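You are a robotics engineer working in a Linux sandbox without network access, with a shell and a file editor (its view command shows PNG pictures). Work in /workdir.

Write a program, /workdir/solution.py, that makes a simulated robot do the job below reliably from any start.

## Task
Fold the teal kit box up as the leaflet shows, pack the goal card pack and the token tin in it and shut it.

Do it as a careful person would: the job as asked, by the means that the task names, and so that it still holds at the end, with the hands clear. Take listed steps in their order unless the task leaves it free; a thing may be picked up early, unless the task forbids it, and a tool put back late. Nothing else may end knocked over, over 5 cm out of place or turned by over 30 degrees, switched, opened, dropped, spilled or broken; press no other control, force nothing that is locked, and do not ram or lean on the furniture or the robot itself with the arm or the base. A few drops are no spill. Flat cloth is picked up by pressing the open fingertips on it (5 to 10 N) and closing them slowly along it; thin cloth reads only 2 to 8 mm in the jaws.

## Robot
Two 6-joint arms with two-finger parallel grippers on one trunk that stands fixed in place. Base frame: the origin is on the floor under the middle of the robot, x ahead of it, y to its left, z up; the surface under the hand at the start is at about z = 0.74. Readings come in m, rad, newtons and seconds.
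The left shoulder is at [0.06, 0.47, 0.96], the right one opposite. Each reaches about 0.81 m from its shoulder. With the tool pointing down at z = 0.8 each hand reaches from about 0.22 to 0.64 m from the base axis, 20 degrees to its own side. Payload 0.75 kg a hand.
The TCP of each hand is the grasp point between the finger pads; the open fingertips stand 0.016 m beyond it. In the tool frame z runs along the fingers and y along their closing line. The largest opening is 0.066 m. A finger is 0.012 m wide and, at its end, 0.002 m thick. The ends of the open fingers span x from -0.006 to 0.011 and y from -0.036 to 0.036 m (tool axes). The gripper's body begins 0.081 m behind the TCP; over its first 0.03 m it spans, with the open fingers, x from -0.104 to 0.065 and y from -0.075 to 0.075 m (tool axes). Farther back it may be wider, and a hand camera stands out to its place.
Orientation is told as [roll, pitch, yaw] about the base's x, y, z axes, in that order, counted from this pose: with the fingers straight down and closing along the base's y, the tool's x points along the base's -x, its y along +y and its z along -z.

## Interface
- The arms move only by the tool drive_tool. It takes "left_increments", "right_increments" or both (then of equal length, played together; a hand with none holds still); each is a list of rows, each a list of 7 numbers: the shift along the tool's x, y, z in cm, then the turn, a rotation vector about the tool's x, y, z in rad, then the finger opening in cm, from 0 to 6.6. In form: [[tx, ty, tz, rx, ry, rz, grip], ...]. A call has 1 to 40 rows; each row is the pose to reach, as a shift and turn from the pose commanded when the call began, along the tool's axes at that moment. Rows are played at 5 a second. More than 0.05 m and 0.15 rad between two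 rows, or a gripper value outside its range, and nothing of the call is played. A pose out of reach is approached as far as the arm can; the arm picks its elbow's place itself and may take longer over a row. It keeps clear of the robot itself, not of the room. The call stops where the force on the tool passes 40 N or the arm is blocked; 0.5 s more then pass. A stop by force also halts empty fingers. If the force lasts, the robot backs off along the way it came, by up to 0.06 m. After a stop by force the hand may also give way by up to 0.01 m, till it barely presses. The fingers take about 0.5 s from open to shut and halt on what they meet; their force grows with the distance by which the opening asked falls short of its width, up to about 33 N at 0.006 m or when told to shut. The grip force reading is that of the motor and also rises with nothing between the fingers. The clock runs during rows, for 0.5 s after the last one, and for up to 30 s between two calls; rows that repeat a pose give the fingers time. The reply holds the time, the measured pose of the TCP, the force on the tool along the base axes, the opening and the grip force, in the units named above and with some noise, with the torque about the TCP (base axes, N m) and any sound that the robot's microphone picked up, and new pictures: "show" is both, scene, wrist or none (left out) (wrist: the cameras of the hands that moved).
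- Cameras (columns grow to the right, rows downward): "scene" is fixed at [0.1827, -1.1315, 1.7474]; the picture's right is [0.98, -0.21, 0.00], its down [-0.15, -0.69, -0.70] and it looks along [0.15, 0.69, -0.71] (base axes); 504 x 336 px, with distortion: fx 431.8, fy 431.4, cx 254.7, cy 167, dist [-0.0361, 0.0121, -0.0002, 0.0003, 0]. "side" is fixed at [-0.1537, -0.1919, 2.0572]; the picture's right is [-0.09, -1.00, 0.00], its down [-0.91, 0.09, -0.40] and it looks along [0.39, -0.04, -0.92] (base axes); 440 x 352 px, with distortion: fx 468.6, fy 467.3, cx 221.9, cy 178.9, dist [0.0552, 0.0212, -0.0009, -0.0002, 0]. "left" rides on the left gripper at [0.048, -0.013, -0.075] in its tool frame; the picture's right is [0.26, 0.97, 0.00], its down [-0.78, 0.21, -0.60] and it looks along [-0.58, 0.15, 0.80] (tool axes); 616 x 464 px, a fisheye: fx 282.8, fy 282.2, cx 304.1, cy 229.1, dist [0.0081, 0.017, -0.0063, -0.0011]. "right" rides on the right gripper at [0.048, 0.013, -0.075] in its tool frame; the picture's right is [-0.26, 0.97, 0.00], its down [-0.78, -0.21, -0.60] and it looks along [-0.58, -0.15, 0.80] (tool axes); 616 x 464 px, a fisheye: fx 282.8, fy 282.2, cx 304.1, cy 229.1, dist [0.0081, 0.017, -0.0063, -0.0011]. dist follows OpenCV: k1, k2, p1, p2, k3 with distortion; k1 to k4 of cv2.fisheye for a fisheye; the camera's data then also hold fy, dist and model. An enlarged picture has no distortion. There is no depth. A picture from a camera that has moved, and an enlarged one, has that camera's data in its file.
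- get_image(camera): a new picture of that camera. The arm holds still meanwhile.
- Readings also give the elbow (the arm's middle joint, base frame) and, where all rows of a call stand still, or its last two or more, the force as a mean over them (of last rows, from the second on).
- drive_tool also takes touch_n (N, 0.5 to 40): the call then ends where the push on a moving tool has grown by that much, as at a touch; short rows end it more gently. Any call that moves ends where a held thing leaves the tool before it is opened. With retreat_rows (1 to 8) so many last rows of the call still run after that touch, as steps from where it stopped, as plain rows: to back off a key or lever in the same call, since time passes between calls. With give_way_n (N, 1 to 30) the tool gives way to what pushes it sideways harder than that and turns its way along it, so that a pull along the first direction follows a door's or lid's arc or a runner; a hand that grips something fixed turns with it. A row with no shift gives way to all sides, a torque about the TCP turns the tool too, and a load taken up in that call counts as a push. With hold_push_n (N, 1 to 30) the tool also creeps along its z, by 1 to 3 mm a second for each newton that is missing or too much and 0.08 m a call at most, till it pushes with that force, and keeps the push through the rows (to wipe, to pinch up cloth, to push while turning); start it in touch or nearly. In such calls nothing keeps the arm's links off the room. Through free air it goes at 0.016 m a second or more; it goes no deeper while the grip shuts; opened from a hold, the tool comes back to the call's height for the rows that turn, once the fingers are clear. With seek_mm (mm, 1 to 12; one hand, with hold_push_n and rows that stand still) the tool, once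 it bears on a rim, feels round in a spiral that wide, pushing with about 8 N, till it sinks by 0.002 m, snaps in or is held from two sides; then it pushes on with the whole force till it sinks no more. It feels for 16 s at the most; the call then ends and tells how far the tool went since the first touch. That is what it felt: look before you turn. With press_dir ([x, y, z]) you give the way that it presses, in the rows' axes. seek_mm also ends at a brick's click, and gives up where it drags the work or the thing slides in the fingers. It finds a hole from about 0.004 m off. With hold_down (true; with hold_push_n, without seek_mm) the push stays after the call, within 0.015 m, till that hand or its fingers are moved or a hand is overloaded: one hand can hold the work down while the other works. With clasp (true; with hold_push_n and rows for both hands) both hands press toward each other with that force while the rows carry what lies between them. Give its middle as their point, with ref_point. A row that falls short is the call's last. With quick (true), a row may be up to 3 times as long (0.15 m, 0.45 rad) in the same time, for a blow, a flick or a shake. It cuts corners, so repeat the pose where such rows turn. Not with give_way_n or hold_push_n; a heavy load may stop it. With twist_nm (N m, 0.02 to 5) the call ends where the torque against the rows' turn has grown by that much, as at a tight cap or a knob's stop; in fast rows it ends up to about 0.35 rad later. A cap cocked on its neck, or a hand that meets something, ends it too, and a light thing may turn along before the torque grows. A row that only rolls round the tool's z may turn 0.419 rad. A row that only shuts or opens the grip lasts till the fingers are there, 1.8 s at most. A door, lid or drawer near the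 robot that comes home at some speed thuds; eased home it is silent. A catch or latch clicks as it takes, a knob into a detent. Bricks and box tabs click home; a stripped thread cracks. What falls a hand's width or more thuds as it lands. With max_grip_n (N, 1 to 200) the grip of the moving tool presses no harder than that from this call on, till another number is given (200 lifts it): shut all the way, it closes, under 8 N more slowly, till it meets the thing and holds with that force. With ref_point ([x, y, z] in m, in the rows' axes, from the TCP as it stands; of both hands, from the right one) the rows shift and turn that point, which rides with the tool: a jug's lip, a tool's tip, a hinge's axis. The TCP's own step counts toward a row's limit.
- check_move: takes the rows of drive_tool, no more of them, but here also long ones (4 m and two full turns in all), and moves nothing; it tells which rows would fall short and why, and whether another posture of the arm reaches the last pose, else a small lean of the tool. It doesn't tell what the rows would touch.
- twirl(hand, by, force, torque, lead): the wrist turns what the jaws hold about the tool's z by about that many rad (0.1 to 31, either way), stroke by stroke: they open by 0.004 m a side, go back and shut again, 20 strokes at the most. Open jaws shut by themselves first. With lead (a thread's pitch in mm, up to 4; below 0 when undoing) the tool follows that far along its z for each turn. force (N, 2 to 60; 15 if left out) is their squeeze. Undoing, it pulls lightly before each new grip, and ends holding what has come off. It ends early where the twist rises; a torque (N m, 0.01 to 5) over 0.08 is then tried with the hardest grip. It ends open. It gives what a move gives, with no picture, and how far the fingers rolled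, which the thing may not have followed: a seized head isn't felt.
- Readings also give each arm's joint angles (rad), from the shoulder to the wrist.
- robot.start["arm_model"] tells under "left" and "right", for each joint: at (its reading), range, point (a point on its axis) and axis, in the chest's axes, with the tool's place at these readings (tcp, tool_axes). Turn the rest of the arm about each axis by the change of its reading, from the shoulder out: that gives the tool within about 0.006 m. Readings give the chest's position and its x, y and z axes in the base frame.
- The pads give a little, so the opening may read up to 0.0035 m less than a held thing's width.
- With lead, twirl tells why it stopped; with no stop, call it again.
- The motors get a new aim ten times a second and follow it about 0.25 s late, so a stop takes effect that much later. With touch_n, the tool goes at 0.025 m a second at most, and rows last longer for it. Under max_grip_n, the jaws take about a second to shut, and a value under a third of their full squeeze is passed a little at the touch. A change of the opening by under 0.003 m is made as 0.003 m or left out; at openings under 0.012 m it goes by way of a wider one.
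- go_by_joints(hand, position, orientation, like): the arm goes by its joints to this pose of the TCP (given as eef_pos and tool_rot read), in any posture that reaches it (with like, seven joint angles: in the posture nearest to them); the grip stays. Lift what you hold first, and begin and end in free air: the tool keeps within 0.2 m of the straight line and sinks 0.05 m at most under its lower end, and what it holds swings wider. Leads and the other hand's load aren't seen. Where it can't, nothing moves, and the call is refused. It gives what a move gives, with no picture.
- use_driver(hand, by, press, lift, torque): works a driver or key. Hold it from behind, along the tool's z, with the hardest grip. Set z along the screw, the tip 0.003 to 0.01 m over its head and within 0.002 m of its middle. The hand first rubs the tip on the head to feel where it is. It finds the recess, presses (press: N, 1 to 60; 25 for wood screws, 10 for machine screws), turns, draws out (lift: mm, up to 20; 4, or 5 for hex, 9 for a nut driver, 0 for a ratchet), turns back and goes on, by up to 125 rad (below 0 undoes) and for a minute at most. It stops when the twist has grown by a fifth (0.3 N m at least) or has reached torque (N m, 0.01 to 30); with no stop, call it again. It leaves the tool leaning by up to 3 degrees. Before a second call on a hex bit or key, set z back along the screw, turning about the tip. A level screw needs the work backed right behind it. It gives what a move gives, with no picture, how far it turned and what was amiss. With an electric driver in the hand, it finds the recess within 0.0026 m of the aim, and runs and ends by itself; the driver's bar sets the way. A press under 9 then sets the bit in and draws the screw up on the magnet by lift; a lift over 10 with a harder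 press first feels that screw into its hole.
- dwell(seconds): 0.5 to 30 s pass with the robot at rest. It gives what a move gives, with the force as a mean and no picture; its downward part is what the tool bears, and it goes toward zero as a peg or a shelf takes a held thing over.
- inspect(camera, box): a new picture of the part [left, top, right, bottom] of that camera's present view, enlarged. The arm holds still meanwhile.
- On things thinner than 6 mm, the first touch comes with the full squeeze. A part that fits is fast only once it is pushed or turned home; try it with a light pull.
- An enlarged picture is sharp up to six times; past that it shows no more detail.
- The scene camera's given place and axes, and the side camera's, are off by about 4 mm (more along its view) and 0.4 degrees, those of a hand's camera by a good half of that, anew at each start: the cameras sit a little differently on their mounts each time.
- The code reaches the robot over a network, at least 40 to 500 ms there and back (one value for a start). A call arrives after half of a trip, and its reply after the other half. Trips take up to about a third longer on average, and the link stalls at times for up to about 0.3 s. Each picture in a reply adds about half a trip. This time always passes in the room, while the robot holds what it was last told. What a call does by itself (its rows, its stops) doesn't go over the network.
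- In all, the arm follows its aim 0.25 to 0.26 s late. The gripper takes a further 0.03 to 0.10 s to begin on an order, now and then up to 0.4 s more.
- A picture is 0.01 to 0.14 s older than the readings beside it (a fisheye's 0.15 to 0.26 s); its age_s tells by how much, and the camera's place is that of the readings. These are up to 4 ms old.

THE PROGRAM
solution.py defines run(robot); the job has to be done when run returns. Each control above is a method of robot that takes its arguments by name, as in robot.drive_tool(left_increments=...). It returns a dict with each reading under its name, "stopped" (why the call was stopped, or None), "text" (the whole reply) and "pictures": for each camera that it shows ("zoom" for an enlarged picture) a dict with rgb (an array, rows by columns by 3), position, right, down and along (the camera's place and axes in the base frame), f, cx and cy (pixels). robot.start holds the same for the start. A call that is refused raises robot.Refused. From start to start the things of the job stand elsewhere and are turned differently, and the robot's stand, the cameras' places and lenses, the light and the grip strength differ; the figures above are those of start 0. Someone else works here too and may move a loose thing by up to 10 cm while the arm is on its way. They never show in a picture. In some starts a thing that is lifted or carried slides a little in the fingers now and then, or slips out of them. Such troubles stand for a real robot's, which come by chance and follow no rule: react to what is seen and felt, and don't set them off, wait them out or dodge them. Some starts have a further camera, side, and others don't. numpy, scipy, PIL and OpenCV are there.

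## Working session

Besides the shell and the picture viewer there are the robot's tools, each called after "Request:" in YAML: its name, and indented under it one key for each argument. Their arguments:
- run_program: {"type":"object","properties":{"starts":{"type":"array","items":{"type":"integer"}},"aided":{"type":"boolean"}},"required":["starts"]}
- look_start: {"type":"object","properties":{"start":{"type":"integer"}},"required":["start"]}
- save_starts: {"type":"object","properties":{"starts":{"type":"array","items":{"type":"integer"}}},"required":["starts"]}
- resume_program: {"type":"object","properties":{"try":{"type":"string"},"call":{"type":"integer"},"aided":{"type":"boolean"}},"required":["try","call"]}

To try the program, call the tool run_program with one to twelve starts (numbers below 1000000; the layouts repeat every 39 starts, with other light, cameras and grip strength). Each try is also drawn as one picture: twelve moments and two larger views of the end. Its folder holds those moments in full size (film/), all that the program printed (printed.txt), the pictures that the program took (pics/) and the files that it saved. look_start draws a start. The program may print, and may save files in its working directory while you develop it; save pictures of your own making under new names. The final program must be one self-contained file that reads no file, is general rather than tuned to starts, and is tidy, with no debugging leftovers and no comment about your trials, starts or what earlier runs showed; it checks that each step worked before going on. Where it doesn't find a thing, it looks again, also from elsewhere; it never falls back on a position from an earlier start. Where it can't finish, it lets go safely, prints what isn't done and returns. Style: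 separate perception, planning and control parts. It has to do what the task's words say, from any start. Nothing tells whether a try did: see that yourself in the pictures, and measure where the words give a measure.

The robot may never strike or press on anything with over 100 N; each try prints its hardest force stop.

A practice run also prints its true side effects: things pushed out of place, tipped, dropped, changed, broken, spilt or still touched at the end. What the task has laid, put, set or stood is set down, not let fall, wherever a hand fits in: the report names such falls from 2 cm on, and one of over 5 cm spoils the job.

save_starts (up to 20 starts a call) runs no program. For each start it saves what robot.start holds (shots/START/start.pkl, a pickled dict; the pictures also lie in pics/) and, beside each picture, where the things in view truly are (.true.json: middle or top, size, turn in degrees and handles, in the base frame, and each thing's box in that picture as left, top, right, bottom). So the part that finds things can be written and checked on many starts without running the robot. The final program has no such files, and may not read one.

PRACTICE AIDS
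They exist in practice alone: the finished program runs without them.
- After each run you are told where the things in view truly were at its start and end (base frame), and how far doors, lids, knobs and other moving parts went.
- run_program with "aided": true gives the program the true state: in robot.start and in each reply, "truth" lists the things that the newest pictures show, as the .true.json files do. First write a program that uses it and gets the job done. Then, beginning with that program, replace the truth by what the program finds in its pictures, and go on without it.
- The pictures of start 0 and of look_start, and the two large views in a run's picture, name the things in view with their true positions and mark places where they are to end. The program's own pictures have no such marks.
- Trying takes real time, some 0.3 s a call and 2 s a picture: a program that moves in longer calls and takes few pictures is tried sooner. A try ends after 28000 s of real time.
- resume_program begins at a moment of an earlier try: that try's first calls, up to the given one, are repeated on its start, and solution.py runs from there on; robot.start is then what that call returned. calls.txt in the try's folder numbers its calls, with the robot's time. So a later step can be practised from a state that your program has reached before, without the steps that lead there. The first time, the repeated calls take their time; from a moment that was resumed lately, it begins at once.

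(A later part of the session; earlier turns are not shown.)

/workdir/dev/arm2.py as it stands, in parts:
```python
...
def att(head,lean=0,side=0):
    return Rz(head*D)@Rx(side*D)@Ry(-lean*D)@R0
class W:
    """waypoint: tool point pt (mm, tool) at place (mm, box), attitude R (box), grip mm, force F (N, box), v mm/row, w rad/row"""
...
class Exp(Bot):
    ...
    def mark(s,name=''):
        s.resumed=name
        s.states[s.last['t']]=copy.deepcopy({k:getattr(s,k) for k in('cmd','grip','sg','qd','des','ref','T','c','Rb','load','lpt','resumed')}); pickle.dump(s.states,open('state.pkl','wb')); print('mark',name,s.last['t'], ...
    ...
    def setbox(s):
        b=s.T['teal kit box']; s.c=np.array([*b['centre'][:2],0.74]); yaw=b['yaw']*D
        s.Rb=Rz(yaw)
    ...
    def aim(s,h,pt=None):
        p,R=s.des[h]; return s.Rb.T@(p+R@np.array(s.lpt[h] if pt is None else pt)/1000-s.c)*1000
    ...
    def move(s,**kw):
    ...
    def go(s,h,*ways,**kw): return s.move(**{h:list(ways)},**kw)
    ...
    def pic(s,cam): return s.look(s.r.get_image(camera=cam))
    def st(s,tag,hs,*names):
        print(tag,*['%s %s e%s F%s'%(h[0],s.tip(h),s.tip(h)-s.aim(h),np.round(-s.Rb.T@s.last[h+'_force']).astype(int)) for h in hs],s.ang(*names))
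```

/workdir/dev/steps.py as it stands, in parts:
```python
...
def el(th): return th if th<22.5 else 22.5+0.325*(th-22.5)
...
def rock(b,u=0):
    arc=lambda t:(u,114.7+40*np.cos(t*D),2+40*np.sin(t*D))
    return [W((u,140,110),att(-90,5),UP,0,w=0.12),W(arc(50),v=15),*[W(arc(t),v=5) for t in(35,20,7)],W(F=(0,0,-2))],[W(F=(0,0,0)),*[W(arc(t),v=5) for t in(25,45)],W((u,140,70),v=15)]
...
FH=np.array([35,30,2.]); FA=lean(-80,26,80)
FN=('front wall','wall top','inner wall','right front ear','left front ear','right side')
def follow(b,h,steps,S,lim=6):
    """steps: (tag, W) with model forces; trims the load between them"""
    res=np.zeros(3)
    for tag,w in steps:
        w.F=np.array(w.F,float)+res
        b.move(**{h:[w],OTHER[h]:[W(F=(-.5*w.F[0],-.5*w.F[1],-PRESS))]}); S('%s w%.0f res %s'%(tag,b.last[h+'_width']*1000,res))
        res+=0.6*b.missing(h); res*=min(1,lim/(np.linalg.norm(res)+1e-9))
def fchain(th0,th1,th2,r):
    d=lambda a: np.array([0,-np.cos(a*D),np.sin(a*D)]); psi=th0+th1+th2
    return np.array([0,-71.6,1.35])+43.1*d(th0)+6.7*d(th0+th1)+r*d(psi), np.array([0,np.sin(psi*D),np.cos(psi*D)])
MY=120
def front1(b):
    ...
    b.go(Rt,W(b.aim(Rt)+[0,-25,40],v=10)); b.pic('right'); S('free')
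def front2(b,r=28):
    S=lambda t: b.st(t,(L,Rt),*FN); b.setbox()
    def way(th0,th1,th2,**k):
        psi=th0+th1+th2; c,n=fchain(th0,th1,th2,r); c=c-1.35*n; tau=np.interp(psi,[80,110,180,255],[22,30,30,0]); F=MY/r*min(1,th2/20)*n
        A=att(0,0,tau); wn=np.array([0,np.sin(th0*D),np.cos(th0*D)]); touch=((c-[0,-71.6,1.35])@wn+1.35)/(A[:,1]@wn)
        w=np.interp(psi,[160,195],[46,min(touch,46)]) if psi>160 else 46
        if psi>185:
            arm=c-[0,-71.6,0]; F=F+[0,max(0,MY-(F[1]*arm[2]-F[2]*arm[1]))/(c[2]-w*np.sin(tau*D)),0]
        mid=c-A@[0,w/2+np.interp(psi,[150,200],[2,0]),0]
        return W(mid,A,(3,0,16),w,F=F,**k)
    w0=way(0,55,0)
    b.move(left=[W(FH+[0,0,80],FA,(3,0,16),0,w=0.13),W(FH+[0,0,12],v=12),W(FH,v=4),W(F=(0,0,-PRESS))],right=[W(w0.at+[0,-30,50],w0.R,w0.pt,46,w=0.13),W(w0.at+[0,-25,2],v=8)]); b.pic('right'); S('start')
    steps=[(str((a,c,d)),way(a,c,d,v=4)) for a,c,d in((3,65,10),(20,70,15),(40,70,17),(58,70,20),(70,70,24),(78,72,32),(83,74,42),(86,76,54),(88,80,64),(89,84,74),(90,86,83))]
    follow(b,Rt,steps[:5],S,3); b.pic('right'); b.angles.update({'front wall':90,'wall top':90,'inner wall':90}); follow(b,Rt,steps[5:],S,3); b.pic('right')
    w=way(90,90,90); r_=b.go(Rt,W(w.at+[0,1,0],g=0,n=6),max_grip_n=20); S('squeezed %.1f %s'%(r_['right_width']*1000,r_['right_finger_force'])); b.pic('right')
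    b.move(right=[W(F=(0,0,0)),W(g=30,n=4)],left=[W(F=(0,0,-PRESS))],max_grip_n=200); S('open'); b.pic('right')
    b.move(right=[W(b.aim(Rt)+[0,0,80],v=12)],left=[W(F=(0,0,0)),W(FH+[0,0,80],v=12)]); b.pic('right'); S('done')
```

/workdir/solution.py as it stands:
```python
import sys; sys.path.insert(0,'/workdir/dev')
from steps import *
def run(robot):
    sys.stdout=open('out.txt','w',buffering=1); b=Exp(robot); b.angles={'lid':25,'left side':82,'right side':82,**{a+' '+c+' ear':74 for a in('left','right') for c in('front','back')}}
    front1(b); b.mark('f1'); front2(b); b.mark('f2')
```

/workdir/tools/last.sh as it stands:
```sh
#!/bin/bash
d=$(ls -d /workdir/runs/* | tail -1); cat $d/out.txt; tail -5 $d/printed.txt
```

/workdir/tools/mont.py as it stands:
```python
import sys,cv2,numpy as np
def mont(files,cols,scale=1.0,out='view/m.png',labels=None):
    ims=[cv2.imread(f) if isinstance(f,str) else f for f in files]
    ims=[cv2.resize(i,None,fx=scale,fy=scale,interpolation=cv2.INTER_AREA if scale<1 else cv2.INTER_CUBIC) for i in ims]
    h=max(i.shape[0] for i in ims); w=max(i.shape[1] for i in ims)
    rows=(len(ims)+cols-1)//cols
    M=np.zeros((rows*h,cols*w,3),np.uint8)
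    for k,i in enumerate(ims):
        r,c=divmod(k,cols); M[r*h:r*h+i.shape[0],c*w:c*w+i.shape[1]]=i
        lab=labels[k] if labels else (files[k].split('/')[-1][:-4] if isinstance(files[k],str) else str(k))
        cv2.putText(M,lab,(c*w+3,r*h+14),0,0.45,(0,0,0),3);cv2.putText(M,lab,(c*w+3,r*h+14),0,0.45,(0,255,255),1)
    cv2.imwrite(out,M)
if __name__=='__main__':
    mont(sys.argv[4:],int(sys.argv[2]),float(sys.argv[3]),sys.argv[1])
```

```bash
cd /workdir && cat dev/base.py && cat dev/arm0.py && cat dev/model.py && cat dev/chain.py && cat tools/dry.py
```

```text
import numpy as np, cv2, json, pickle
from scipy.spatial.transform import Rotation as Rot
R0=np.diag([-1.,1,-1])
def rot_of(rpy): return Rot.from_euler('xyz',rpy).as_matrix()@R0
def rpy_of(R): return Rot.from_matrix(R@R0).as_euler('xyz')
def rv(v): return Rot.from_rotvec(v).as_matrix()
def logr(R): return Rot.from_matrix(R).as_rotvec()
def Rz(a): return rv([0,0,a])
def Rx(a): return rv([a,0,0])
def Ry(a): return rv([0,a,0])
D=np.pi/180
def load_pic(path):
    j=json.load(open(path[:-4]+'.json'))
    p={k:(np.array(v) if isinstance(v,list) else v) for k,v in j.items()}
    p['rgb']=cv2.imread(path)[...,::-1].copy(); return p
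def camR(p): return np.array([p['right'],p['down'],p['along']]).T
def proj_cam(p,X):
    X=np.asarray(X,float); x,y,z=X[...,0],X[...,1],X[...,2]
    m=p.get('model'); fx=p['f']; fy=p.get('fy',fx)
    if m=='fisheye':
        r=np.hypot(x,y)+1e-12; t=np.arctan2(r,z); k=p['dist']; t2=t*t
        d=t*(1+t2*(k[0]+t2*(k[1]+t2*(k[2]+t2*k[3]))))/r
        a,b=x*d,y*d
    else:
        a,b=x/z,y/z
        if m=='radial':
            k=p['dist']; r2=a*a+b*b; g=1+r2*(k[0]+r2*(k[1]+r2*k[4]))
            a,b=a*g+2*k[2]*a*b+k[3]*(r2+2*a*a), b*g+k[2]*(r2+2*b*b)+2*k[3]*a*b
    return np.stack([fx*a+p['cx'],fy*b+p['cy']],-1)
def proj(p,X): return proj_cam(p,(np.asarray(X)-p['position'])@camR(p))
def ray_cam(p,uv):
    uv=np.asarray(uv,float); fx=p['f']; fy=p.get('fy',fx); m=p.get('model')
    a=(uv[...,0]-p['cx'])/fx; b=(uv[...,1]-p['cy'])/fy
    if m=='fisheye':
        d=np.hypot(a,b)+1e-12; t=d.copy(); k=p['dist']
        for _ in range(8):
            t2=t*t; t=d/(1+t2*(k[0]+t2*(k[1]+t2*(k[2]+t2*k[3]))))
        return np.stack([a/d*np.sin(t),b/d*np.sin(t),np.cos(t)],-1)
    x,y=a.copy(),b.copy()
    if m=='radial':
        k=p['dist']
        for _ in range(8):
            r2=x*x+y*y; g=1+r2*(k[0]+r2*(k[1]+r2*k[4]))
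            x,y=(a-2*k[2]*x*y-k[3]*(r2+2*x*x))/g,(b-k[2]*(r2+2*y*y)-2*k[3]*x*y)/g
    v=np.stack([x,y,np.ones_like(x)],-1); return v/np.linalg.norm(v,axis=-1,keepdims=True)
def ray(p,uv): return ray_cam(p,uv)@camR(p).T
def on_plane(p,uv,z):
    d=ray(p,uv); return p['position']+d*((z-p['position'][2])/d[...,2])[...,None]
from base import *
JI=[0,1,3,4,5,6]
class Kin:
    def __init__(s,m,chest):
        s.at=np.array(m['at'])[JI]; s.pt=np.array(m['point'])[JI]+chest; s.ax=np.array(m['axis'])[JI]
        s.ax/=np.linalg.norm(s.ax,axis=1,keepdims=True)
        s.rng=np.array(m['range'])[JI]; s.tcp=np.array(m['tcp'])+chest
        U,_,V=np.linalg.svd(np.array(m['tool_axes']).T); s.R=U@V
    def fk(s,q,jac=False):
        R=np.eye(3); t=np.zeros(3); A=[];P=[]
        for i in range(6):
            a=s.ax[i]; A.append(R@a); P.append(R@s.pt[i]+t)
            K=np.array([[0,-a[2],a[1]],[a[2],0,-a[0]],[-a[1],a[0],0]]); d=q[i]-s.at[i]
            Q=np.eye(3)+np.sin(d)*K+(1-np.cos(d))*K@K
            t=t+R@(s.pt[i]-Q@s.pt[i]); R=R@Q
        p=R@s.tcp+t; Rt=R@s.R
        if not jac: return p,Rt
        A=np.array(A);P=np.array(P)
        return p,Rt,np.vstack([np.cross(A,p-P).T,A.T]),P
    def ik(s,p,R,q):
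        q=np.array(q,float)
        for _ in range(40):
            a,B,J,_=s.fk(q,True); e=np.r_[p-a,logr(R@B.T)]
            if np.abs(e).max()<1e-6: break
            d=np.linalg.solve(J.T@J+1e-6*np.eye(6),J.T@e); q+=d*min(1,0.5/np.abs(d).max())
        return q
class Bot:
    def __init__(s,robot):
        s.r=robot; st=robot.start; s.log=[]
        s.kin={h:Kin(st['arm_model'][h],np.array([0,0,0.96])) for h in('left','right')}
        s.cmd={}; s.grip={h:0.066 for h in s.kin}; s.last=st
    def q(s,h): return np.array(s.last[h+'_joint angles'])[JI]
    def pose(s,h): return np.array(s.last[h+'_eef_pos']),rot_of(s.last[h+'_tool_rot'])
    def rec(s,r,tag):
        s.last=r; s.log.append(dict(tag=tag,cmd={h:(c[0].copy(),c[1].copy()) for h,c in s.cmd.items()},r={k:v for k,v in r.items() if k!='pictures'}))
    def joints(s,h,p,R):
        r=s.r.go_by_joints(hand=h,position=list(map(float,p)),orientation=rpy_of(R).tolist()); s.cmd[h]=(np.array(p,float),R); s.rec(r,'j'); return r
    def rows(s,paths,**kw):
        a={}
        for h,path in paths.items():
            p0,Rc=s.cmd[h]
            a[h+'_increments']=[[*map(float,Rc.T@(p-p0)*100),*map(float,logr(Rc.T@R)),float(g*100)] for p,R,g in path]
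        r=s.r.drive_tool(**a,**kw)
        for h,path in paths.items(): s.cmd[h]=(np.array(path[-1][0]),path[-1][1]); s.grip[h]=path[-1][2]
        s.rec(r,'d'); return r
    def line(s,h,p,R,g=None,v=0.02,w=0.08,n=None):
        p0,Rc=s.cmd[h]; d=logr(Rc.T@R); g=s.grip[h] if g is None else g
        n=n or int(max(1,np.ceil(max(np.linalg.norm(p-p0)/v,np.linalg.norm(d)/w))))
        return [(p0+(p-p0)*(i/n),Rc@rv(d*i/n),g) for i in range(1,n+1)]
    def save(s): pickle.dump((s.r.start['arm_model'],s.log),open('log.pkl','wb'))
from base import *
from scipy.spatial import cKDTree
HT=1.35
def _mir(P): return [(-u,v) for u,v in P[::-1]]
def _sym(P): return P+_mir(P)
# name: parent, hinge point (u,v), outward direction, outline (mm, flat, counter-clockwise)
PAN={'floor':(None,None,None,_sym([(84,-71.6),(84,71.6)])),
 'front wall':('floor',(0,-71.6),(0,-1),_sym([(84,-114.7),(84,-71.6)])),
 'wall top':('front wall',(0,-114.7),(0,-1),_sym([(81.5,-121.4),(81.5,-114.7)])),
 'inner wall':('wall top',(0,-121.4),(0,-1),_sym([(78.5,-162),(81.5,-121.4)])),
 'back wall':('floor',(0,71.6),(0,1),_sym([(84,71.6),(84,114.7)])),
 'lid':('back wall',(0,114.7),(0,1),_sym([(79.7,114.7),(79.7,247.6)])),
 'lid flap':('lid',(0,247.6),(0,1),_sym([(74.5,247.6),(63,282)]))}
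for n,s in(('right',1),('left',-1)):
    f=(lambda P:P) if s>0 else _mir
    PAN[n+' side']=('floor',(84*s,0),(s,0),f([(84,-68.2),(127.2,-68.2),(127.2,68.2),(84,68.2)]))
    PAN[n+' front ear']=(n+' side',(0,-68.2),(0,-1),f([(86.8,-123.5),(115,-123.5),(125,-107),(125,-68.2),(86.8,-68.2)]))
    PAN[n+' back ear']=(n+' side',(0,68.2),(0,1),f([(86.8,68.2),(125,68.2),(125,100),(115,117.5),(86.8,117.5)]))
    PAN[n+' lid wing']=('lid',(79.6*s,0),(s,0),f([(79.6,120.5),(88,123),(98,131),(108,144),(114.5,158),(114.5,227),(79.6,240.5)]))
def frames(ang):
    Q=Rx(-ang.get('rock',0)*D); p=np.array([0,114.7,0]); T={'floor':(Q,p-Q@p)}
    for n,(par,hp,o,_) in PAN.items():
        if par:
            R,t=T[par]; Q=rv(np.array([o[1],-o[0],0.])*ang.get(n,0)*D); p=np.array([*hp,HT]); T[n]=(R@Q,t+R@(p-Q@p))
    return T
def _hull(A,B,n=3.):
    A,B=np.array(A,float),np.array(B,float); out=[]
    for t in np.linspace(0,1,int(np.linalg.norm(A.mean(0)-B.mean(0))/n)+2):
        P=A+(B-A)*t
        for i in range(4):
            a,b=P[i],P[(i+1)%4]; k=int(np.linalg.norm(a-b)/n)+1; out+=[a+(b-a)*j/k for j in range(k)]
    return np.array(out)
def _q(x0,x1,y0,y1,z): return [(x0,y0,z),(x1,y0,z),(x1,y1,z),(x0,y1,z)]
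FING=np.vstack([_hull(_q(-3,9,0,2,16),_q(-26,30,6,25,-48)),_hull(_q(-26,30,6,25,-48),_q(-19,19,7,25,-74),5)])
BODY=np.vstack([_hull(_q(-15,21,-75,75,-74),_q(-15,21,-75,75,-98),6),_hull(_q(43,65,-24,24,-70),_q(20,65,-24,24,-92),6),_hull(_q(-40,13,-25,25,-86),_q(-40,13,-25,25,-133),8),_hull(_q(-110,-95,-25,25,-97),_q(-110,-40,-25,25,-137),8),_hull(_q(-33,33,-33,33,-133),_q(-33,33,-33,33,-220),10)])
def hand(w): return {'f+':FING+[0,w/2,0],'f-':FING*[1,-1,1]-[0,w/2,0],'body':BODY}
def pdist(X,T,n):
    R,t=T[n]; Y=(X-t)@R; P=np.array(PAN[n][3],float); E=np.roll(P,-1,0)-P; N=np.c_[E[:,1],-E[:,0]]/np.linalg.norm(E,axis=1)[:,None]
    d=(Y[:,:2]@N.T-(P*N).sum(1)).max(1); z=np.abs(Y[:,2]-HT)-HT
    return np.where((d<0)&(z<0),np.maximum(d,z),np.hypot(np.maximum(d,0),np.maximum(z,0))).min()
def draw(ang,hands,view,size=420,scale=0.9,ctr=(0,40,50)):
    """orthographic sketch; view=(azimuth, elevation); hands: list of (p mm, R, w) in the box frame"""
    a,e=view[0]*D,view[1]*D; d=np.array([np.cos(a)*np.cos(e),np.sin(a)*np.cos(e),np.sin(e)]); r=np.array([-np.sin(a),np.cos(a),0]); up=np.cross(d,r)
    px=lambda X: np.round(np.c_[(X-ctr)@r,-(X-ctr)@up]*scale+size/2).astype(np.int32)
    im=np.full((size,size,3),255,np.uint8); T=frames(ang)
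    for n,(R,t) in T.items():
        P=np.c_[PAN[n][3],np.full(len(PAN[n][3]),HT)]@R.T+t; cv2.polylines(im,[px(P)],True,(130,130,0),1,cv2.LINE_AA)
    for (p,R,w),c in zip(hands,((0,0,200),(200,0,0))):
        q=px(np.vstack(list(hand(w).values()))@R.T+p); ok=((q>=0)&(q<size)).all(1); im[q[ok,1],q[ok,0]]=c
    return im
"""quasi-static chain of elastic-plastic creases pushed by one frictionless point"""
import numpy as np
D=np.pi/180
def ang_of(e,p0=0.):
    p=max(p0,(e-22.5)/0.481); return e+p,p
def chain(Ls,ks,r,F,p0,stop=None):
    th=np.zeros(len(Ls)); ps=np.array(p0,float); lens=list(Ls[:-1])+[r]
    for i in range(len(Ls)-1,-1,-1):
        rel=np.r_[0,np.cumsum(th[i+1:])]; M=F*sum(l*np.cos((rel[-1]-a)*D) for l,a in zip(lens[i:],rel))
        th[i],ps[i]=ang_of(M/ks[i],p0[i])
        if stop and th[i]>stop[i]: th[i]=stop[i]
    a=np.cumsum(th)*D; return th,ps,np.array([np.dot(lens,np.cos(a)),np.dot(lens,np.sin(a))])
if __name__=='__main__':
    np.set_printoptions(precision=1,suppress=True)
    for F in np.arange(.1,.8,.06): print('lid %.2f'%F,*chain([43.1,132.9,34.4],[3.7,3.5,3.3],14,F,[0,0,0]))
    for F in np.arange(.4,6,.4): print('front %.2f'%F,*chain([43.1,6.7,40.6],[3.7,3.6,3.6],28,F,[0,0,0],[90,180,180]))
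import sys,os,runpy; sys.path.insert(0,'/workdir/dev')
from arm0 import *
n=int(sys.argv[1]); st=pickle.load(open('/workdir/shots/%d/start.pkl'%n,'rb'))
tr={}
for c in('scene','side','left','right'):
    for t in json.load(open('/workdir/shots/%d/pics/000_%s.true.json'%(n,c)))['things']: tr[t['name']]=t
for k in('left side','right side','left back ear','right back ear','left front ear','right front ear','front wall','wall top','inner wall','back wall','lid','lid flap','left lid wing','right lid wing'): tr.setdefault('teal kit box '+k,dict(name='teal kit box '+k,now=0.))
st['truth']=list(tr.values())
class Fake:
    class Refused(Exception): pass
    def __init__(s):
        s.start=st; s.kin={h:Kin(st['arm_model'][h],np.array([0,0,.96])) for h in('left','right')}; s.t=st['t']; s.n=0
        s.q={h:np.array(st[h+'_joint angles'])[JI] for h in s.kin}; s.w={h:.066 for h in s.kin}
    def rep(s,pics={}):
        s.n+=1; r=dict(t=s.t,stopped=None,text='',pictures=pics,truth=st['truth'])
        for h in s.kin:
            p,R=s.kin[h].fk(s.q[h]); q=np.zeros(7); q[JI]=s.q[h]
            r.update({h+'_eef_pos':p.tolist(),h+'_tool_rot':rpy_of(R).tolist(),h+'_joint angles':q.tolist(),h+'_width':max(s.w[h],float(os.environ.get('W',0.06))),h+'_finger_force':0,h+'_force':[0,0,0]})
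        return r
    def go_by_joints(s,hand,position,orientation,like=None):
        s.q[hand]=s.kin[hand].ik(np.array(position),rot_of(orientation),s.q[hand] if like is None else np.array(like)[JI]); s.t+=2; return s.rep()
    def drive_tool(s,**k):
        for h in s.kin:
            rows=k.get(h+'_increments')
            if not rows: continue
            assert len(rows)<=40; p0,R0_=s.kin[h].fk(s.q[h]); pp,RR=p0,R0_
            for r in rows:
                p=p0+R0_@np.array(r[:3])/100; R=R0_@rv(r[3:6]); assert np.linalg.norm(p-pp)<=.05 and np.linalg.norm(logr(RR.T@R))<=.15,('step',h,np.linalg.norm(p-pp),np.linalg.norm(logr(RR.T@R))); pp,RR=p,R
                s.q[h]=s.kin[h].ik(p,R,s.q[h]); s.w[h]=r[6]/100; assert 0<=r[6]<=6.6001
            T=len(rows)/5+.5
        s.t+=T; return s.rep()
    def dwell(s,seconds): s.t+=seconds; return s.rep()
    def get_image(s,camera): return s.rep({camera:st['pictures'][camera]})
    def inspect(s,camera,box): return s.rep({'zoom':st['pictures'][camera]})
if len(sys.argv)>2:
    S=pickle.load(open('/workdir/dev/state.pkl','rb')); t=[k for k in S if S[k]['resumed']==sys.argv[2]][-1]; st['t']=t; st['truth']=[dict(v) for v in S[t]['T'].values()]+[v for k,v in tr.items() if k.replace('teal kit box ','') not in S[t]['T']]
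    K={h:Kin(st['arm_model'][h],np.array([0,0,.96])) for h in('left','right')}
    for h in K: q=np.zeros(7); q[JI]=K[h].ik(*S[t]['cmd'][h],S[t]['qd'][h]); st[h+'_joint angles']=q.tolist()
os.makedirs('/tmp/dry',exist_ok=True); os.chdir('/tmp/dry'); f=Fake(); out=sys.stdout
runpy.run_path('/workdir/solution.py')['run'](f); print('dry ok',f.n,'calls',round(f.t),'s',file=out)
```

Request:
resume_program:
  try: "029_start0"
  call: 103
  aided: true

```text
start 0: the program ran to its end; ended at 291 s after 34 calls; force stops 0; side effects: none; picture: runs/031_start0/film.png
truly, at the start (base frame, m): teal kit box middle [0.326, -0.105, 0.741], turned -3.0 degrees; goal card pack middle [0.554, -0.119, 0.749], turned -78.0 degrees; teal kit box inside top [0.326, -0.103, 0.743], turned -3.0 degrees; token tin middle [0.527, 0.025, 0.749], turned -111.0 degrees; teal kit box inner wall middle [0.319, -0.247, 0.741], turned to 0.0 degrees (shut 90.0, open 0.0); teal kit box wall top middle [0.32, -0.223, 0.741], turned to -0.0 degrees (shut 90.0, open 0.0); teal kit box front wall middle [0.321, -0.198, 0.741], turned to -0.0 degrees (shut 90.0, open 0.0); teal kit box right front ear middle [0.426, -0.206, 0.741], turned to -0.0 degrees (shut 90.0, open 0.0); teal kit box lid middle [0.336, 0.076, 0.741], turned to 0.0 degrees (shut 90.0, open 0.0); teal kit box back wall middle [0.331, -0.012, 0.741], turned to -0.0 degrees (shut 90.0, open 0.0); teal kit box left front ear middle [0.216, -0.194, 0.741], turned to -0.0 degrees (shut 90.0, open 0.0); teal kit box right lid wing middle [0.432, 0.074, 0.741], turned to 0.0 degrees (shut 90.0, open 0.0); box leaflet middle [0.529, -0.475, 0.873], turned -90.0 degrees; teal kit box right back ear middle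 [0.436, -0.018, 0.741], turned to 0.0 degrees (shut 90.0, open 0.0); teal kit box lid flap middle [0.34, 0.159, 0.741], turned to 0.0 degrees (shut 90.0, open 0.0); teal kit box left lid wing middle [0.241, 0.084, 0.741], turned to 0.0 degrees (shut 90.0, open 0.0)
truly, at the end (base frame, m): teal kit box middle [0.367, 0.042, 0.742], turned 3.0 degrees; goal card pack middle [0.554, -0.119, 0.749], turned -78.0 degrees; teal kit box inside top [0.367, 0.044, 0.743], turned 3.0 degrees; token tin middle [0.527, 0.025, 0.749], turned -111.0 degrees; teal kit box right back ear middle [0.428, 0.12, 0.766], turned to 73.4 degrees (shut 90.0, open 0.0); teal kit box right side middle [0.455, 0.046, 0.763], turned to 80.7 degrees (shut 90.0, open 0.0); teal kit box left front ear middle [0.31, -0.036, 0.766], turned to 74.5 degrees (shut 90.0, open 0.0); teal kit box right front ear middle [0.433, -0.031, 0.767], turned to 74.1 degrees (shut 90.0, open 0.0); teal kit box inner wall middle [0.374, -0.086, 0.762], turned to 70.4 degrees (shut 90.0, open 0.0); teal kit box back wall middle [0.363, 0.135, 0.741], turned to -0.0 degrees (shut 90.0, open 0.0); teal kit box front wall middle [0.372, -0.051, 0.742], turned to 0.7 degrees (shut 90.0, open 0.0); teal kit box left back ear middle [0.3, 0.114, 0.766], turned to 73.5 degrees (shut 90.0, open 0.0); teal kit box wall top middle [0.373, -0.076, 0.742], turned to 0.0 degrees (shut 90.0, open 0.0); teal kit box left side middle [0.281, 0.038, 0.763], turned to 82.5 degrees (shut 90.0, open 0.0); teal kit box lid middle [0.359, 0.216, 0.77], turned to 25.7 degrees (shut 90.0, open 0.0); teal kit box right lid wing middle [0.454, 0.224, 0.772], turned to 0.0 degrees (shut 90.0, open 0.0)
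truly, parts that move: teal kit box inner wall turns from 90 (shut) to 0 (open) degrees: 0 at the start, 0 to 139.4 on the way, 70.4 at the end; teal kit box wall top turns from 90 (shut) to 0 (open) degrees: -0 at the start, -0 to 14.7 on the way, 0 at the end; teal kit box front wall turns from 90 (shut) to 0 (open) degrees: -0 at the start, -1.2 to 8.7 on the way, 0.7 at the end; teal kit box right front ear turns from 90 (shut) to 0 (open) degrees: -0 at the start, -0 to 78.2 on the way, 74.1 at the end; teal kit box lid turns from 90 (shut) to 0 (open) degrees: 0 at the start, 0 to 25.7 on the way, 25.7 at the end; teal kit box back wall turns from 90 (shut) to 0 (open) degrees: -0 at the start, -1.6 to 1.4 on the way, -0 at the end; teal kit box left front ear turns from 90 (shut) to 0 (open) degrees: -0 at the start, -0 to 78.2 on the way, 74.5 at the end; teal kit box right lid wing turns from 90 (shut) to 0 (open) degrees: 0 at the start, 0 to 0 on the way, 0 at the end
```

```bash
cd /workdir && tools/last.sh | sed 's/ l \[[^]]*\] e\[[^]]*\] F\[[^]]*\]//g' | cut -c1-190; ls runs/031_start0/pics
```

```text
resume 238.3 238.3
rocked r [  -1.6 -204.7   69.4] e[-1.6  0.3 -0.6] F[-1  0 -2] fw=-1.2 wt=0.5 iw=0.6 rfe=74.1 lfe=74.5 rs=80.7? box 0 5 28 y3 t13
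in r [  -0.4 -139.5   28.4] e[-0.4  1.5  0.4] F[ 4  3 -3] fw=-1.2 wt=0.5 iw=0.6 rfe=74.1 lfe=74.5 rs=80.7? box 0 5 29 y3 t14
rest r [   0.5 -139.3   28.6] e[0.5 1.7 0.6] F[ 2  3 -3] fw=-0.5 wt=0.5 iw=0.6 rfe=74.0 lfe=74.5 rs=80.7? box 1 3 18 y3 t8
pinch 1.8 r [  -1.9 -138.6   29.5] e[-1.9  2.4  1.5] F[-1 -2 -3] fw=8.7 wt=10.6 iw=11.0 rfe=73.7 lfe=74.1 rs=80.7? box 2 4 4 y2 t2
(8, 28, 16) r [  -0.6 -132.1   27.3] e[-0.6 -0.4  0.6] F[0 0 1] fw=5.0 wt=14.7 iw=31.0 rfe=73.7 lfe=74.1 rs=80.7? box 5 5 2 y1 t0
(3, 50, 20) r [   1.4 -122.8   28.3] e[1.4 1.6 0.6] F[ 3  4 -4] fw=0.4 wt=13.5 iw=57.3 rfe=73.7 lfe=74.1 rs=80.7? box 7 7 2 y1 t0
(2, 75, 22) r [   0.4 -112.2   29.5] e[0.4 0.9 0.7] F[ 5  6 -4] fw=0.2 wt=11.5 iw=85.7 rfe=73.7 lfe=74.1 rs=80.7 box 6 6 2 y1 t0
(2, 95, 22) r [  -0.7 -103.9   25.2] e[-0.7  0.5 -1.4] F[ 6  8 -5] fw=0.0 wt=10.1 iw=107.6 rfe=73.7 lfe=74.1 rs=80.7 box 5 6 2 y1 t0
top r [  -0.7 -103.9   25.2] e[-0.7  0.5 -1.4] F[ 6  8 -5] fw=0.0 wt=10.1 iw=107.7 rfe=73.7 lfe=74.1 rs=80.7 box 5 6 2 y1 t0
open r [  -0.6 -128.6   25.1] e[-0.6  0.4  0.2] F[-5 -5  5] fw=0.0 wt=1.3 iw=54.1 rfe=73.7 lfe=74.1 rs=80.7? box 0 6 2 y3 t0
free r [  -1.4 -153.6   64.1] e[-1.4  0.4 -0.8] F[-6 -4  4] fw=0.0 wt=1.3 iw=54.1 rfe=73.7 lfe=74.1 rs=80.7? box 0 6 2 y3 t0
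mark f1 264.2 wall 33
start r [   1.3 -182.8   23.1] e[1.3 1.  1.5] F[ 3  3 -3] fw=0.0 wt=1.3 iw=54.1 rfe=73.7 lfe=74.1 rs=80.7 box 2 -2 1 y3 t0
(3, 65, 10) w46 res [0. 0. 0.] r [   0.1 -141.5   32.3] e[0.1 5.9 4.7] F[ 5  6 -5] fw=-0.0 wt=3.7 iw=91.1 rfe=73.7 lfe=74.1 rs=80.7 box 2 -2 1 y3 t0
(20, 70, 15) w46 res [-0.2 -0.8 -1.6] r [  -6.5 -123.    38. ] e[-6.5  5.1 -0.2] F[-5 -4  5] fw=0.1 wt=1.0 iw=54.2 rfe=73.7 lfe=74.1 rs=80.7 box 2 -2 1 y3 t0
(40, 70, 17) w46 res [ 0.5 -1.4 -1.4] r [  -2.7 -108.7   43.1] e[-2.7 -0.5 -2.9] F[ 3  3 -2] fw=2.8 wt=3.8 iw=74.8 rfe=73.7 lfe=74.1 rs=80.7 box 2 -2 1 y3 t0
(58, 70, 20) w46 res [ 0.7 -1.4 -0.3] r [  3.6 -95.6  42.3] e[ 3.6 -6.7 -4.3] F[ 6  7 -3] fw=3.7 wt=6.9 iw=97.4 rfe=73.7 lfe=74.1 rs=80.7 box 2 -2 1 y3 t0
(70, 70, 24) w46 res [ 0.4 -0.8  1. ] r [  3.6 -83.9  38. ] e[ 3.6 -8.5 -5.3] F[ 6  9 -3] fw=5.7 wt=9.5 iw=118.6 rfe=73.7 lfe=74.1 rs=80.7 box 2 -2 1 y3 t0
(78, 72, 32) w41 res [0. 0. 0.] r [  5.  -75.3  31.1] e[  5.  -10.3  -5.9] F[ 6  9 -4] fw=4.3 wt=9.7 iw=139.4 rfe=78.2 lfe=78.2 rs=80.7 box 2 -2 1 y3 t0
(83, 74, 42) w34 res [-0.1  1.5  1.3] r [-10.4 -51.9  31.3] e[-10.4   8.   -1. ] F[ 5  5 -2] fw=0.7 wt=0.0 iw=72.0 rfe=74.3 lfe=74.6 rs=80.7 box 2 -2 1 y3 t0
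(86, 76, 54) w31 res [0.5 0.3 2.2] r [ -4.  -53.   28.8] e[-4.   6.6  1.9] F[ 5  6 -2] fw=0.7 wt=0.0 iw=70.4 rfe=74.1 lfe=74.5 rs=80.7 box 2 -2 1 y3 t0
(88, 80, 64) w26 res [ 0.4 -0.8  2.1] r [ -5.1 -51.6  25.1] e[-5.1  9.3  2.6] F[ 5  6 -2] fw=0.7 wt=0.0 iw=70.4 rfe=74.1 lfe=74.5 rs=80.7 box 2 -2 1 y3 t0
(89, 84, 74) w20 res [ 0.2 -2.3  1.9] r [ -6.2 -53.1  21.7] e[-6.2 10.3  2.3] F[ 6  7 -1] fw=0.7 wt=0.0 iw=70.4 rfe=74.1 lfe=74.5 rs=80.7 box 2 -2 1 y3 t0
(90, 86, 83) w14 res [-0.  -2.8  1.2] r [-10.6 -52.3  20.1] e[-10.6  13.3   2.4] F[ 6  8 -1] fw=0.7 wt=0.0 iw=70.4 rfe=74.1 lfe=74.5 rs=80.7 box 3 -2 1 y3 t0
squeezed 0.0 21.9 r [-11.1 -53.2  19. ] e[-11.1  14.    2.6] F[ -7 -10   4] fw=0.7 wt=0.0 iw=70.4 rfe=74.1 lfe=74.5 rs=80.7 box 3 -3 1 y3 t0
open r [  0.7 -65.1  18.3] e[0.7 2.1 1.9] F[-7 -8  4] fw=0.7 wt=0.0 iw=70.4 rfe=74.1 lfe=74.5 rs=80.7 box 3 -3 1 y3 t0
done r [  1.4 -65.6  99.5] e[1.4 1.7 3. ] F[-3 -5  3] fw=0.7 wt=0.0 iw=70.4 rfe=74.1 lfe=74.5 rs=80.7 box 3 -3 2 y3 t0
mark f2 291.2 wall 72
140_right.json
140_right.png
148_right.json
148_right.png
152_right.json
152_right.png
154_right.json
154_right.png
161_right.json
161_right.png
168_right.json
168_right.png
170_right.json
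170_right.png
172_right.json
172_right.png
174_right.json
174_right.png
```

```bash
cd /workdir && python3 tools/mont.py view/m31.png 3 0.75 runs/031_start0/pics/{140,148,152,154,161,168,170,172,174}_right.png; cat runs/030_start0/out.txt | sed 's/ l \[[^]]*\] e\[[^]]*\] F\[[^]]*\]//g' | cut -c1-190
```

```text
resume 238.3 238.3
rocked r [  -2.2 -205.2   69. ] e[-2.2 -0.2 -1. ] F[-1  0 -2] fw=-1.2 wt=0.5 iw=0.6 rfe=74.1 lfe=74.5 rs=80.7? box 0 5 31 y3 t14
in r [   0.6 -136.8   28.6] e[0.6 1.2 0.6] F[ 4  3 -4] fw=-1.2 wt=0.5 iw=0.6 rfe=74.1 lfe=74.5 rs=80.7? box 0 6 31 y3 t15
held r [   1.4 -136.7   27.4] e[ 1.4  1.3 -0.6] F[ 2  3 -2] fw=19.3 wt=6.9 iw=5.5 rfe=74.0 lfe=74.5 rs=80.7 box 1 2 1 y2 t0
30 w66 res [0. 0. 0.] r [   1.3 -129.9   41.3] e[ 1.3 -0.3 -0.2] F[0 1 8] fw=30.5 wt=6.9 iw=5.5 rfe=74.0 lfe=74.5 rs=80.7 box 1 2 1 y2 t0
45 w66 res [-0.3 -0.2  0.3] r [   0.7 -115.9   56.7] e[0.7 0.  0.8] F[0 2 5] fw=47.3 wt=6.9 iw=5.5 rfe=76.2 lfe=77.1 rs=78.1 box 1 2 1 y2 t0
60 w66 res [-0.3 -0.2  0. ] r [  1.1 -97.4  67.1] e[1.1 1.4 1.2] F[-2  2  6] fw=63.8 wt=6.9 iw=5.5 rfe=81.1 lfe=81.7 rs=75.6 box 1 2 1 y2 t0
75 w66 res [-0.8 -0.7  0.1] r [ -1.3 -77.7  70.7] e[-1.3  1.9  0.1] F[ 4  6 -2] fw=79.3 wt=6.8 iw=5.5 rfe=86.2 lfe=86.5 rs=75.2 box 1 2 1 y2 t0
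85 w66 res [-0.9 -1.3  0.4] r [ -1.7 -66.1  69.7] e[-1.7  0.5 -0.9] F[ 4  5 -2] fw=89.6 wt=6.4 iw=5.2 rfe=89.9 lfe=89.8 rs=75.2 box 1 2 1 y2 t0
top r [ -1.7 -66.1  69.7] e[-1.7  0.5 -0.9] F[ 4  5 -2] fw=89.6 wt=6.4 iw=5.2 rfe=89.9 lfe=89.8 rs=75.2 box 1 2 1 y2 t0
free r [  -1.4 -173.6   49.7] e[-1.4  0.3  0.2] F[-5 -3  5] fw=43.3 wt=1.4 iw=1.4 rfe=74.1 lfe=74.5 rs=75.2 box 1 2 1 y2 t0
mark f1 265.5 wall 32
start r [   0.1 -162.3   39.8] e[ 0.1 -0.2  0.4] F[ 5  3 -3] fw=43.3 wt=1.4 iw=1.4 rfe=74.1 lfe=74.5 rs=75.2 box 0 0 1 y2 t0
73 w48 res [0. 0. 0.] r [   2.  -127.9   59.5] e[ 2.  -0.2  1.3] F[ 4  5 -2] fw=65.4 wt=2.4 iw=1.8 rfe=81.0 lfe=81.5 rs=73.9 box 0 0 1 y2 t0
99 w48 res [-0.2  0.  -0.5] r [   1.6 -102.1   64.2] e[ 1.6  0.4 -0.3] F[4 6 0] fw=82.2 wt=3.6 iw=2.9 rfe=87.0 lfe=87.1 rs=73.9 box 0 0 1 y2 t0
123 w48 res [-0.8 -0.5  0.1] r [  1.6 -79.   62.3] e[ 1.6 -1.1  0.2] F[ 5  8 -3] fw=94.8 wt=10.2 iw=7.8 rfe=106.9 lfe=108.6 rs=73.9 box 0 0 1 y2 t0
142 w48 res [-0.9 -0.4 -0. ] r [  0. -70.  57.] e[ 0.  -0.4  1.4] F[ 5  8 -6] fw=96.6 wt=19.4 iw=12.1 rfe=115.9 lfe=118.6 rs=72.8 box 0 0 1 y2 t0
162 w48 res [-0.5  0.2 -0.9] r [  0.7 -61.4  49.2] e[0.7 1.6 2.6] F[ 3  5 -8] fw=97.0 wt=39.2 iw=12.3 rfe=116.0 lfe=118.2 rs=71.6 box 0 0 1 y2 t0
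178 w46 res [-0.6  0.1 -1.8] r [  1.1 -56.1  44.5] e[1.1 3.4 5.5] F[  3   4 -11] fw=97.3 wt=50.4 iw=14.0 rfe=122.4 lfe=122.1 rs=73.6 box 0 0 1 y2 t0
193 w42 res [-0.6  0.  -3.6] r [  1.4 -54.8  44. ] e[1.4 2.7 9.8] F[  7  15 -19] fw=97.8 wt=52.2 iw=15.9 rfe=129.1 lfe=124.9 rs=74.5 box 0 0 1 y2 t0
208 w34 res [0. 0. 0.] r [  2.6 -51.1  46.6] e[ 2.6  5.5 17. ] F[ 13  21 -24] fw=97.7 wt=53.4 iw=17.3 rfe=128.9 lfe=126.8 rs=74.9 box 0 0 1 y2 t0
!! 281.6 stopped in row 2 (right hand): the force on the tool passed its limit  ['stopped in row 2 (right hand): the force on the tool passed its limit at 40 N (the readings are from after t
```

View /workdir/view/m31.png

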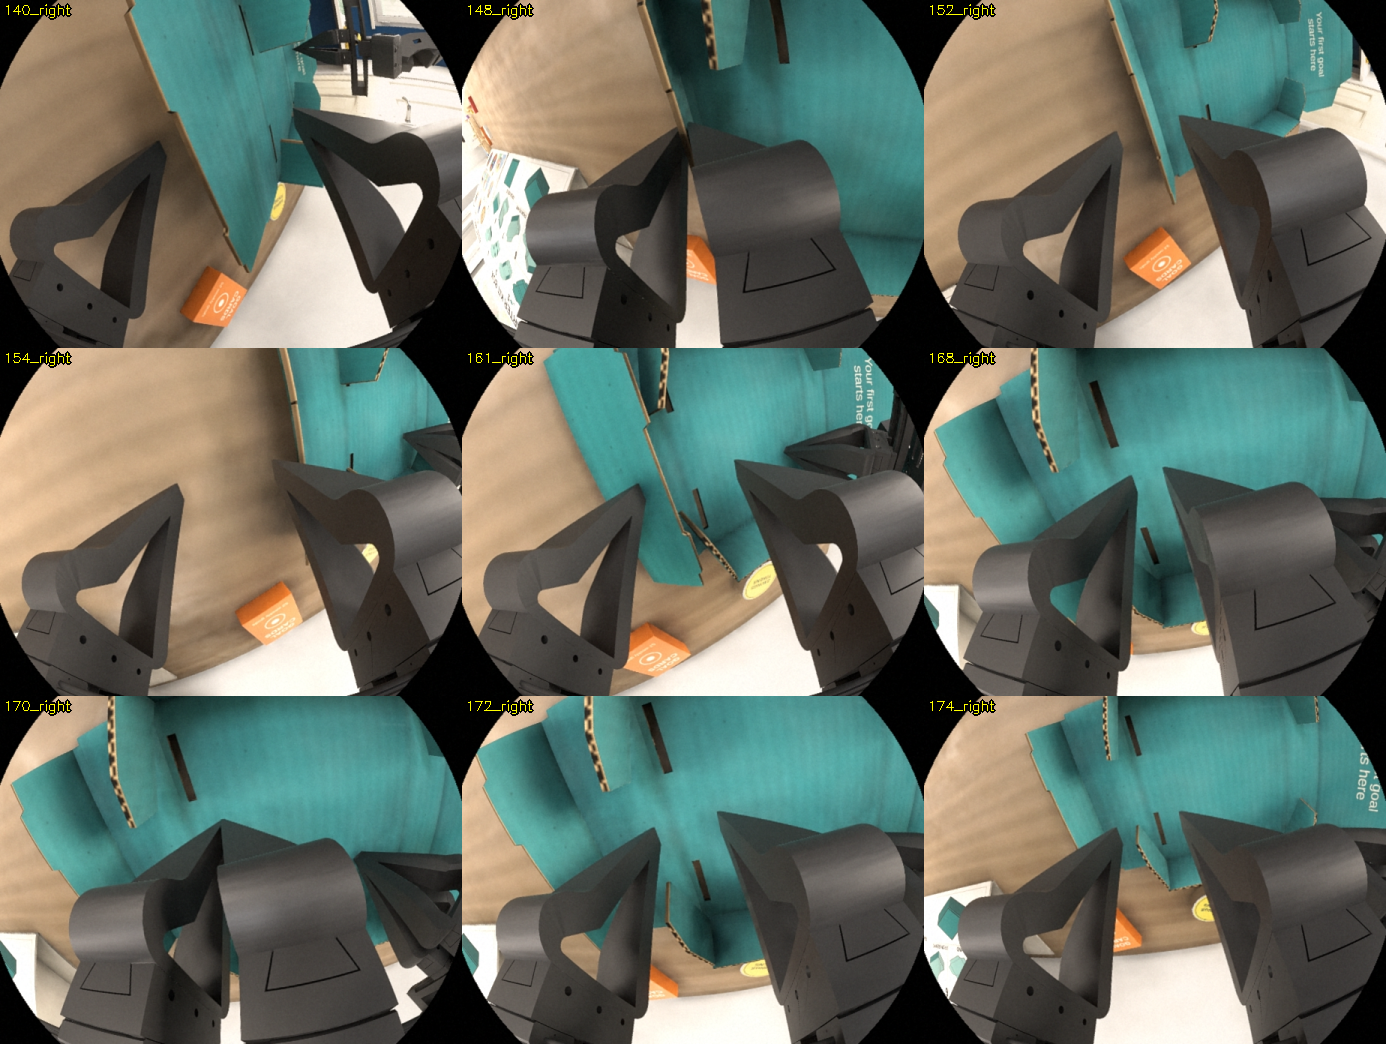

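```bash
cd /workdir && cp runs/031_start0/state.pkl dev/ && grep -n "264\.\|263\." runs/031_start0/calls.txt | cut -c1-120; python3 - <<'E'
s=open('dev/steps.py').read()
i=s.index('def front2')
s=s[:i]+'''def front2(b,r=26,r2=30):
    S=lambda t: b.st(t,(L,Rt),*FN); b.setbox(); P=(3,-33,16); A=att(0,0,57); down,up=rock(b)
    b.move(left=down,right=[W((0,-175,110),A,P,66,w=0.13),W((0,-175,70))]); S('rocked'); b.angles.update(rock=13,lid=18)
    b.go(Rt,W((0,-98,18),v=10)); b.pic('right'); S('in'); b.angles.update(rock=0,lid=23)
    b.go(L,*up,W(FH+[0,0,80],FA,(3,0,16),0,w=0.13),W(FH+[0,0,28],v=12),W(FH,v=4),W(F=(0,0,-PRESS))); S('held')
    hinge=np.array([0,-71.6,1.35])
    def wall(t): e=np.array([0,-np.cos(t*D),np.sin(t*D)]); n=np.array([0,np.sin(t*D),np.cos(t*D)]); return hinge+r2*e-2*n,n
    follow(b,Rt,[('up %d'%t,W(wall(t)[0],F=wall(t)[1]*3.4*el(t)/r2,v=4)) for t in(45,60,75,88)],S,3); b.pic('right')
    def way(th1,th2,z2):
        c,n=fchain(90,th1,th2,r); c=c-1.35*n; f2=np.array([0,-73,z2]); d=c-f2; tau=np.arctan2(d[2],d[1])/D
        F=min(MY,3.6*max(0,th2-54))/r*n; arm=c-hinge; F=F+[0,max(0,MY+20-(F[1]*arm[2]-F[2]*arm[1]))/z2,0]
        return W((c+f2)/2,att(0,0,tau),(3,0,16),np.linalg.norm(d),F=F,v=4,w=0.1)
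    w=way(0,50,30); w.g=58; w.at=w.at+w.R[:,1]*(58-44)/2
    steps=[('over',w)]+[(str(k),way(*k)) for k in((0,60,30),(3,75,30),(6,90,29),(9,105,27),(14,118,25),(25,125,23),(45,120,21))]
    follow(b,Rt,steps[:4],S,3); b.pic('right'); follow(b,Rt,steps[4:],S,3); b.pic('right')
    b.angles.update({'front wall':90,'wall top':90,'inner wall':90})
    r_=b.go(Rt,W((0,-68,18),att(0),g=0,n=6,F=(0,2,-3)),max_grip_n=20); S('squeezed %.1f %s'%(r_['right_width']*1000,r_['right_finger_force'])); b.pic('right')
    b.go(Rt,W(F=(0,0,-12))); S('pushed')
    b.move(right=[W(F=(0,0,0)),W(g=30,n=4)],left=[W(F=(0,0,-PRESS))],max_grip_n=200); S('open'); b.pic('right')
    b.move(right=[W(b.aim(Rt)+[0,0,80],v=12)],left=[W(F=(0,0,0)),W(FH+[0,0,80],v=12)]); b.pic('right'); S('done')
'''
open('dev/steps.py','w').write(s)
s=open('solution.py').read().replace("front1(b); b.mark('f1'); ","")
open('solution.py','w').write(s)
E
python3 tools/dry.py 0 f1; grep CLEAR /tmp/dry/out.txt
```

```text
115:115 264.2 s drive_tool
116:116 264.3 s get_image
dry ok 26 calls 295 s
```

Request:
resume_program:
  try: "031_start0"
  call: 115
  aided: true

```text
start 0: the program ran to its end; ended at 298 s after 26 calls; force stops 0; side effects: none; picture: runs/032_start0/film.png
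truly, at the start (base frame, m): teal kit box middle [0.326, -0.105, 0.741], turned -3.0 degrees; goal card pack middle [0.554, -0.119, 0.749], turned -78.0 degrees; teal kit box inside top [0.326, -0.103, 0.743], turned -3.0 degrees; token tin middle [0.527, 0.025, 0.749], turned -111.0 degrees; teal kit box inner wall middle [0.319, -0.247, 0.741], turned to 0.0 degrees (shut 90.0, open 0.0); teal kit box wall top middle [0.32, -0.223, 0.741], turned to -0.0 degrees (shut 90.0, open 0.0); teal kit box front wall middle [0.321, -0.198, 0.741], turned to -0.0 degrees (shut 90.0, open 0.0); teal kit box right front ear middle [0.426, -0.206, 0.741], turned to -0.0 degrees (shut 90.0, open 0.0); teal kit box lid middle [0.336, 0.076, 0.741], turned to 0.0 degrees (shut 90.0, open 0.0); teal kit box back wall middle [0.331, -0.012, 0.741], turned to -0.0 degrees (shut 90.0, open 0.0); teal kit box left front ear middle [0.216, -0.194, 0.741], turned to -0.0 degrees (shut 90.0, open 0.0); teal kit box right lid wing middle [0.432, 0.074, 0.741], turned to 0.0 degrees (shut 90.0, open 0.0); box leaflet middle [0.529, -0.475, 0.873], turned -90.0 degrees; teal kit box right back ear middle [0.436, -0.018, 0.741], turned to 0.0 degrees (shut 90.0, open 0.0); teal kit box lid flap middle [0.34, 0.159, 0.741], turned to 0.0 degrees (shut 90.0, open 0.0); teal kit box left lid wing middle [0.241, 0.084, 0.741], turned to 0.0 degrees (shut 90.0, open 0.0)
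truly, at the end (base frame, m): teal kit box middle [0.364, 0.056, 0.742], turned 2.0 degrees; goal card pack middle [0.554, -0.119, 0.749], turned -78.0 degrees; teal kit box inside top [0.364, 0.058, 0.743], turned 2.0 degrees; token tin middle [0.527, 0.025, 0.749], turned -111.0 degrees; teal kit box inner wall middle [0.367, -0.037, 0.799], turned to 66.0 degrees (shut 90.0, open 0.0); teal kit box wall top middle [0.368, -0.045, 0.777], turned to 1.3 degrees (shut 90.0, open 0.0); teal kit box right back ear middle [0.425, 0.134, 0.766], turned to 73.4 degrees (shut 90.0, open 0.0); teal kit box right side middle [0.451, 0.06, 0.763], turned to 80.6 degrees (shut 90.0, open 0.0); teal kit box front wall middle [0.367, -0.029, 0.758], turned to 50.3 degrees (shut 90.0, open 0.0); teal kit box right front ear middle [0.428, -0.014, 0.767], turned to 79.4 degrees (shut 90.0, open 0.0); teal kit box left front ear middle [0.306, -0.018, 0.766], turned to 80.8 degrees (shut 90.0, open 0.0); teal kit box back wall middle [0.36, 0.15, 0.742], turned to -0.0 degrees (shut 90.0, open 0.0); teal kit box left back ear middle [0.297, 0.129, 0.766], turned to 73.5 degrees (shut 90.0, open 0.0); teal kit box left side middle [0.277, 0.053, 0.763], turned to 82.4 degrees (shut 90.0, open 0.0); teal kit box lid middle [0.357, 0.232, 0.767], turned to 22.6 degrees (shut 90.0, open 0.0); teal kit box right lid wing middle [0.453, 0.239, 0.768], turned to 0.0 degrees (shut 90.0, open 0.0)
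truly, parts that move: teal kit box inner wall turns from 90 (shut) to 0 (open) degrees: 0 at the start, 0 to 117.3 on the way, 66 at the end; teal kit box wall top turns from 90 (shut) to 0 (open) degrees: -0 at the start, -0 to 14.7 on the way, 1.3 at the end; teal kit box front wall turns from 90 (shut) to 0 (open) degrees: -0 at the start, -1.2 to 92.9 on the way, 50.3 at the end; teal kit box right front ear turns from 90 (shut) to 0 (open) degrees: -0 at the start, -0 to 100.3 on the way, 79.4 at the end; teal kit box lid turns from 90 (shut) to 0 (open) degrees: 0 at the start, 0 to 25.6 on the way, 22.6 at the end; teal kit box back wall turns from 90 (shut) to 0 (open) degrees: -0 at the start, -1.6 to 3.6 on the way, -0 at the end; teal kit box left front ear turns from 90 (shut) to 0 (open) degrees: -0 at the start, -0 to 101.6 on the way, 80.8 at the end; teal kit box right lid wing turns from 90 (shut) to 0 (open) degrees: 0 at the start, 0 to 0 on the way, 0 at the end
```

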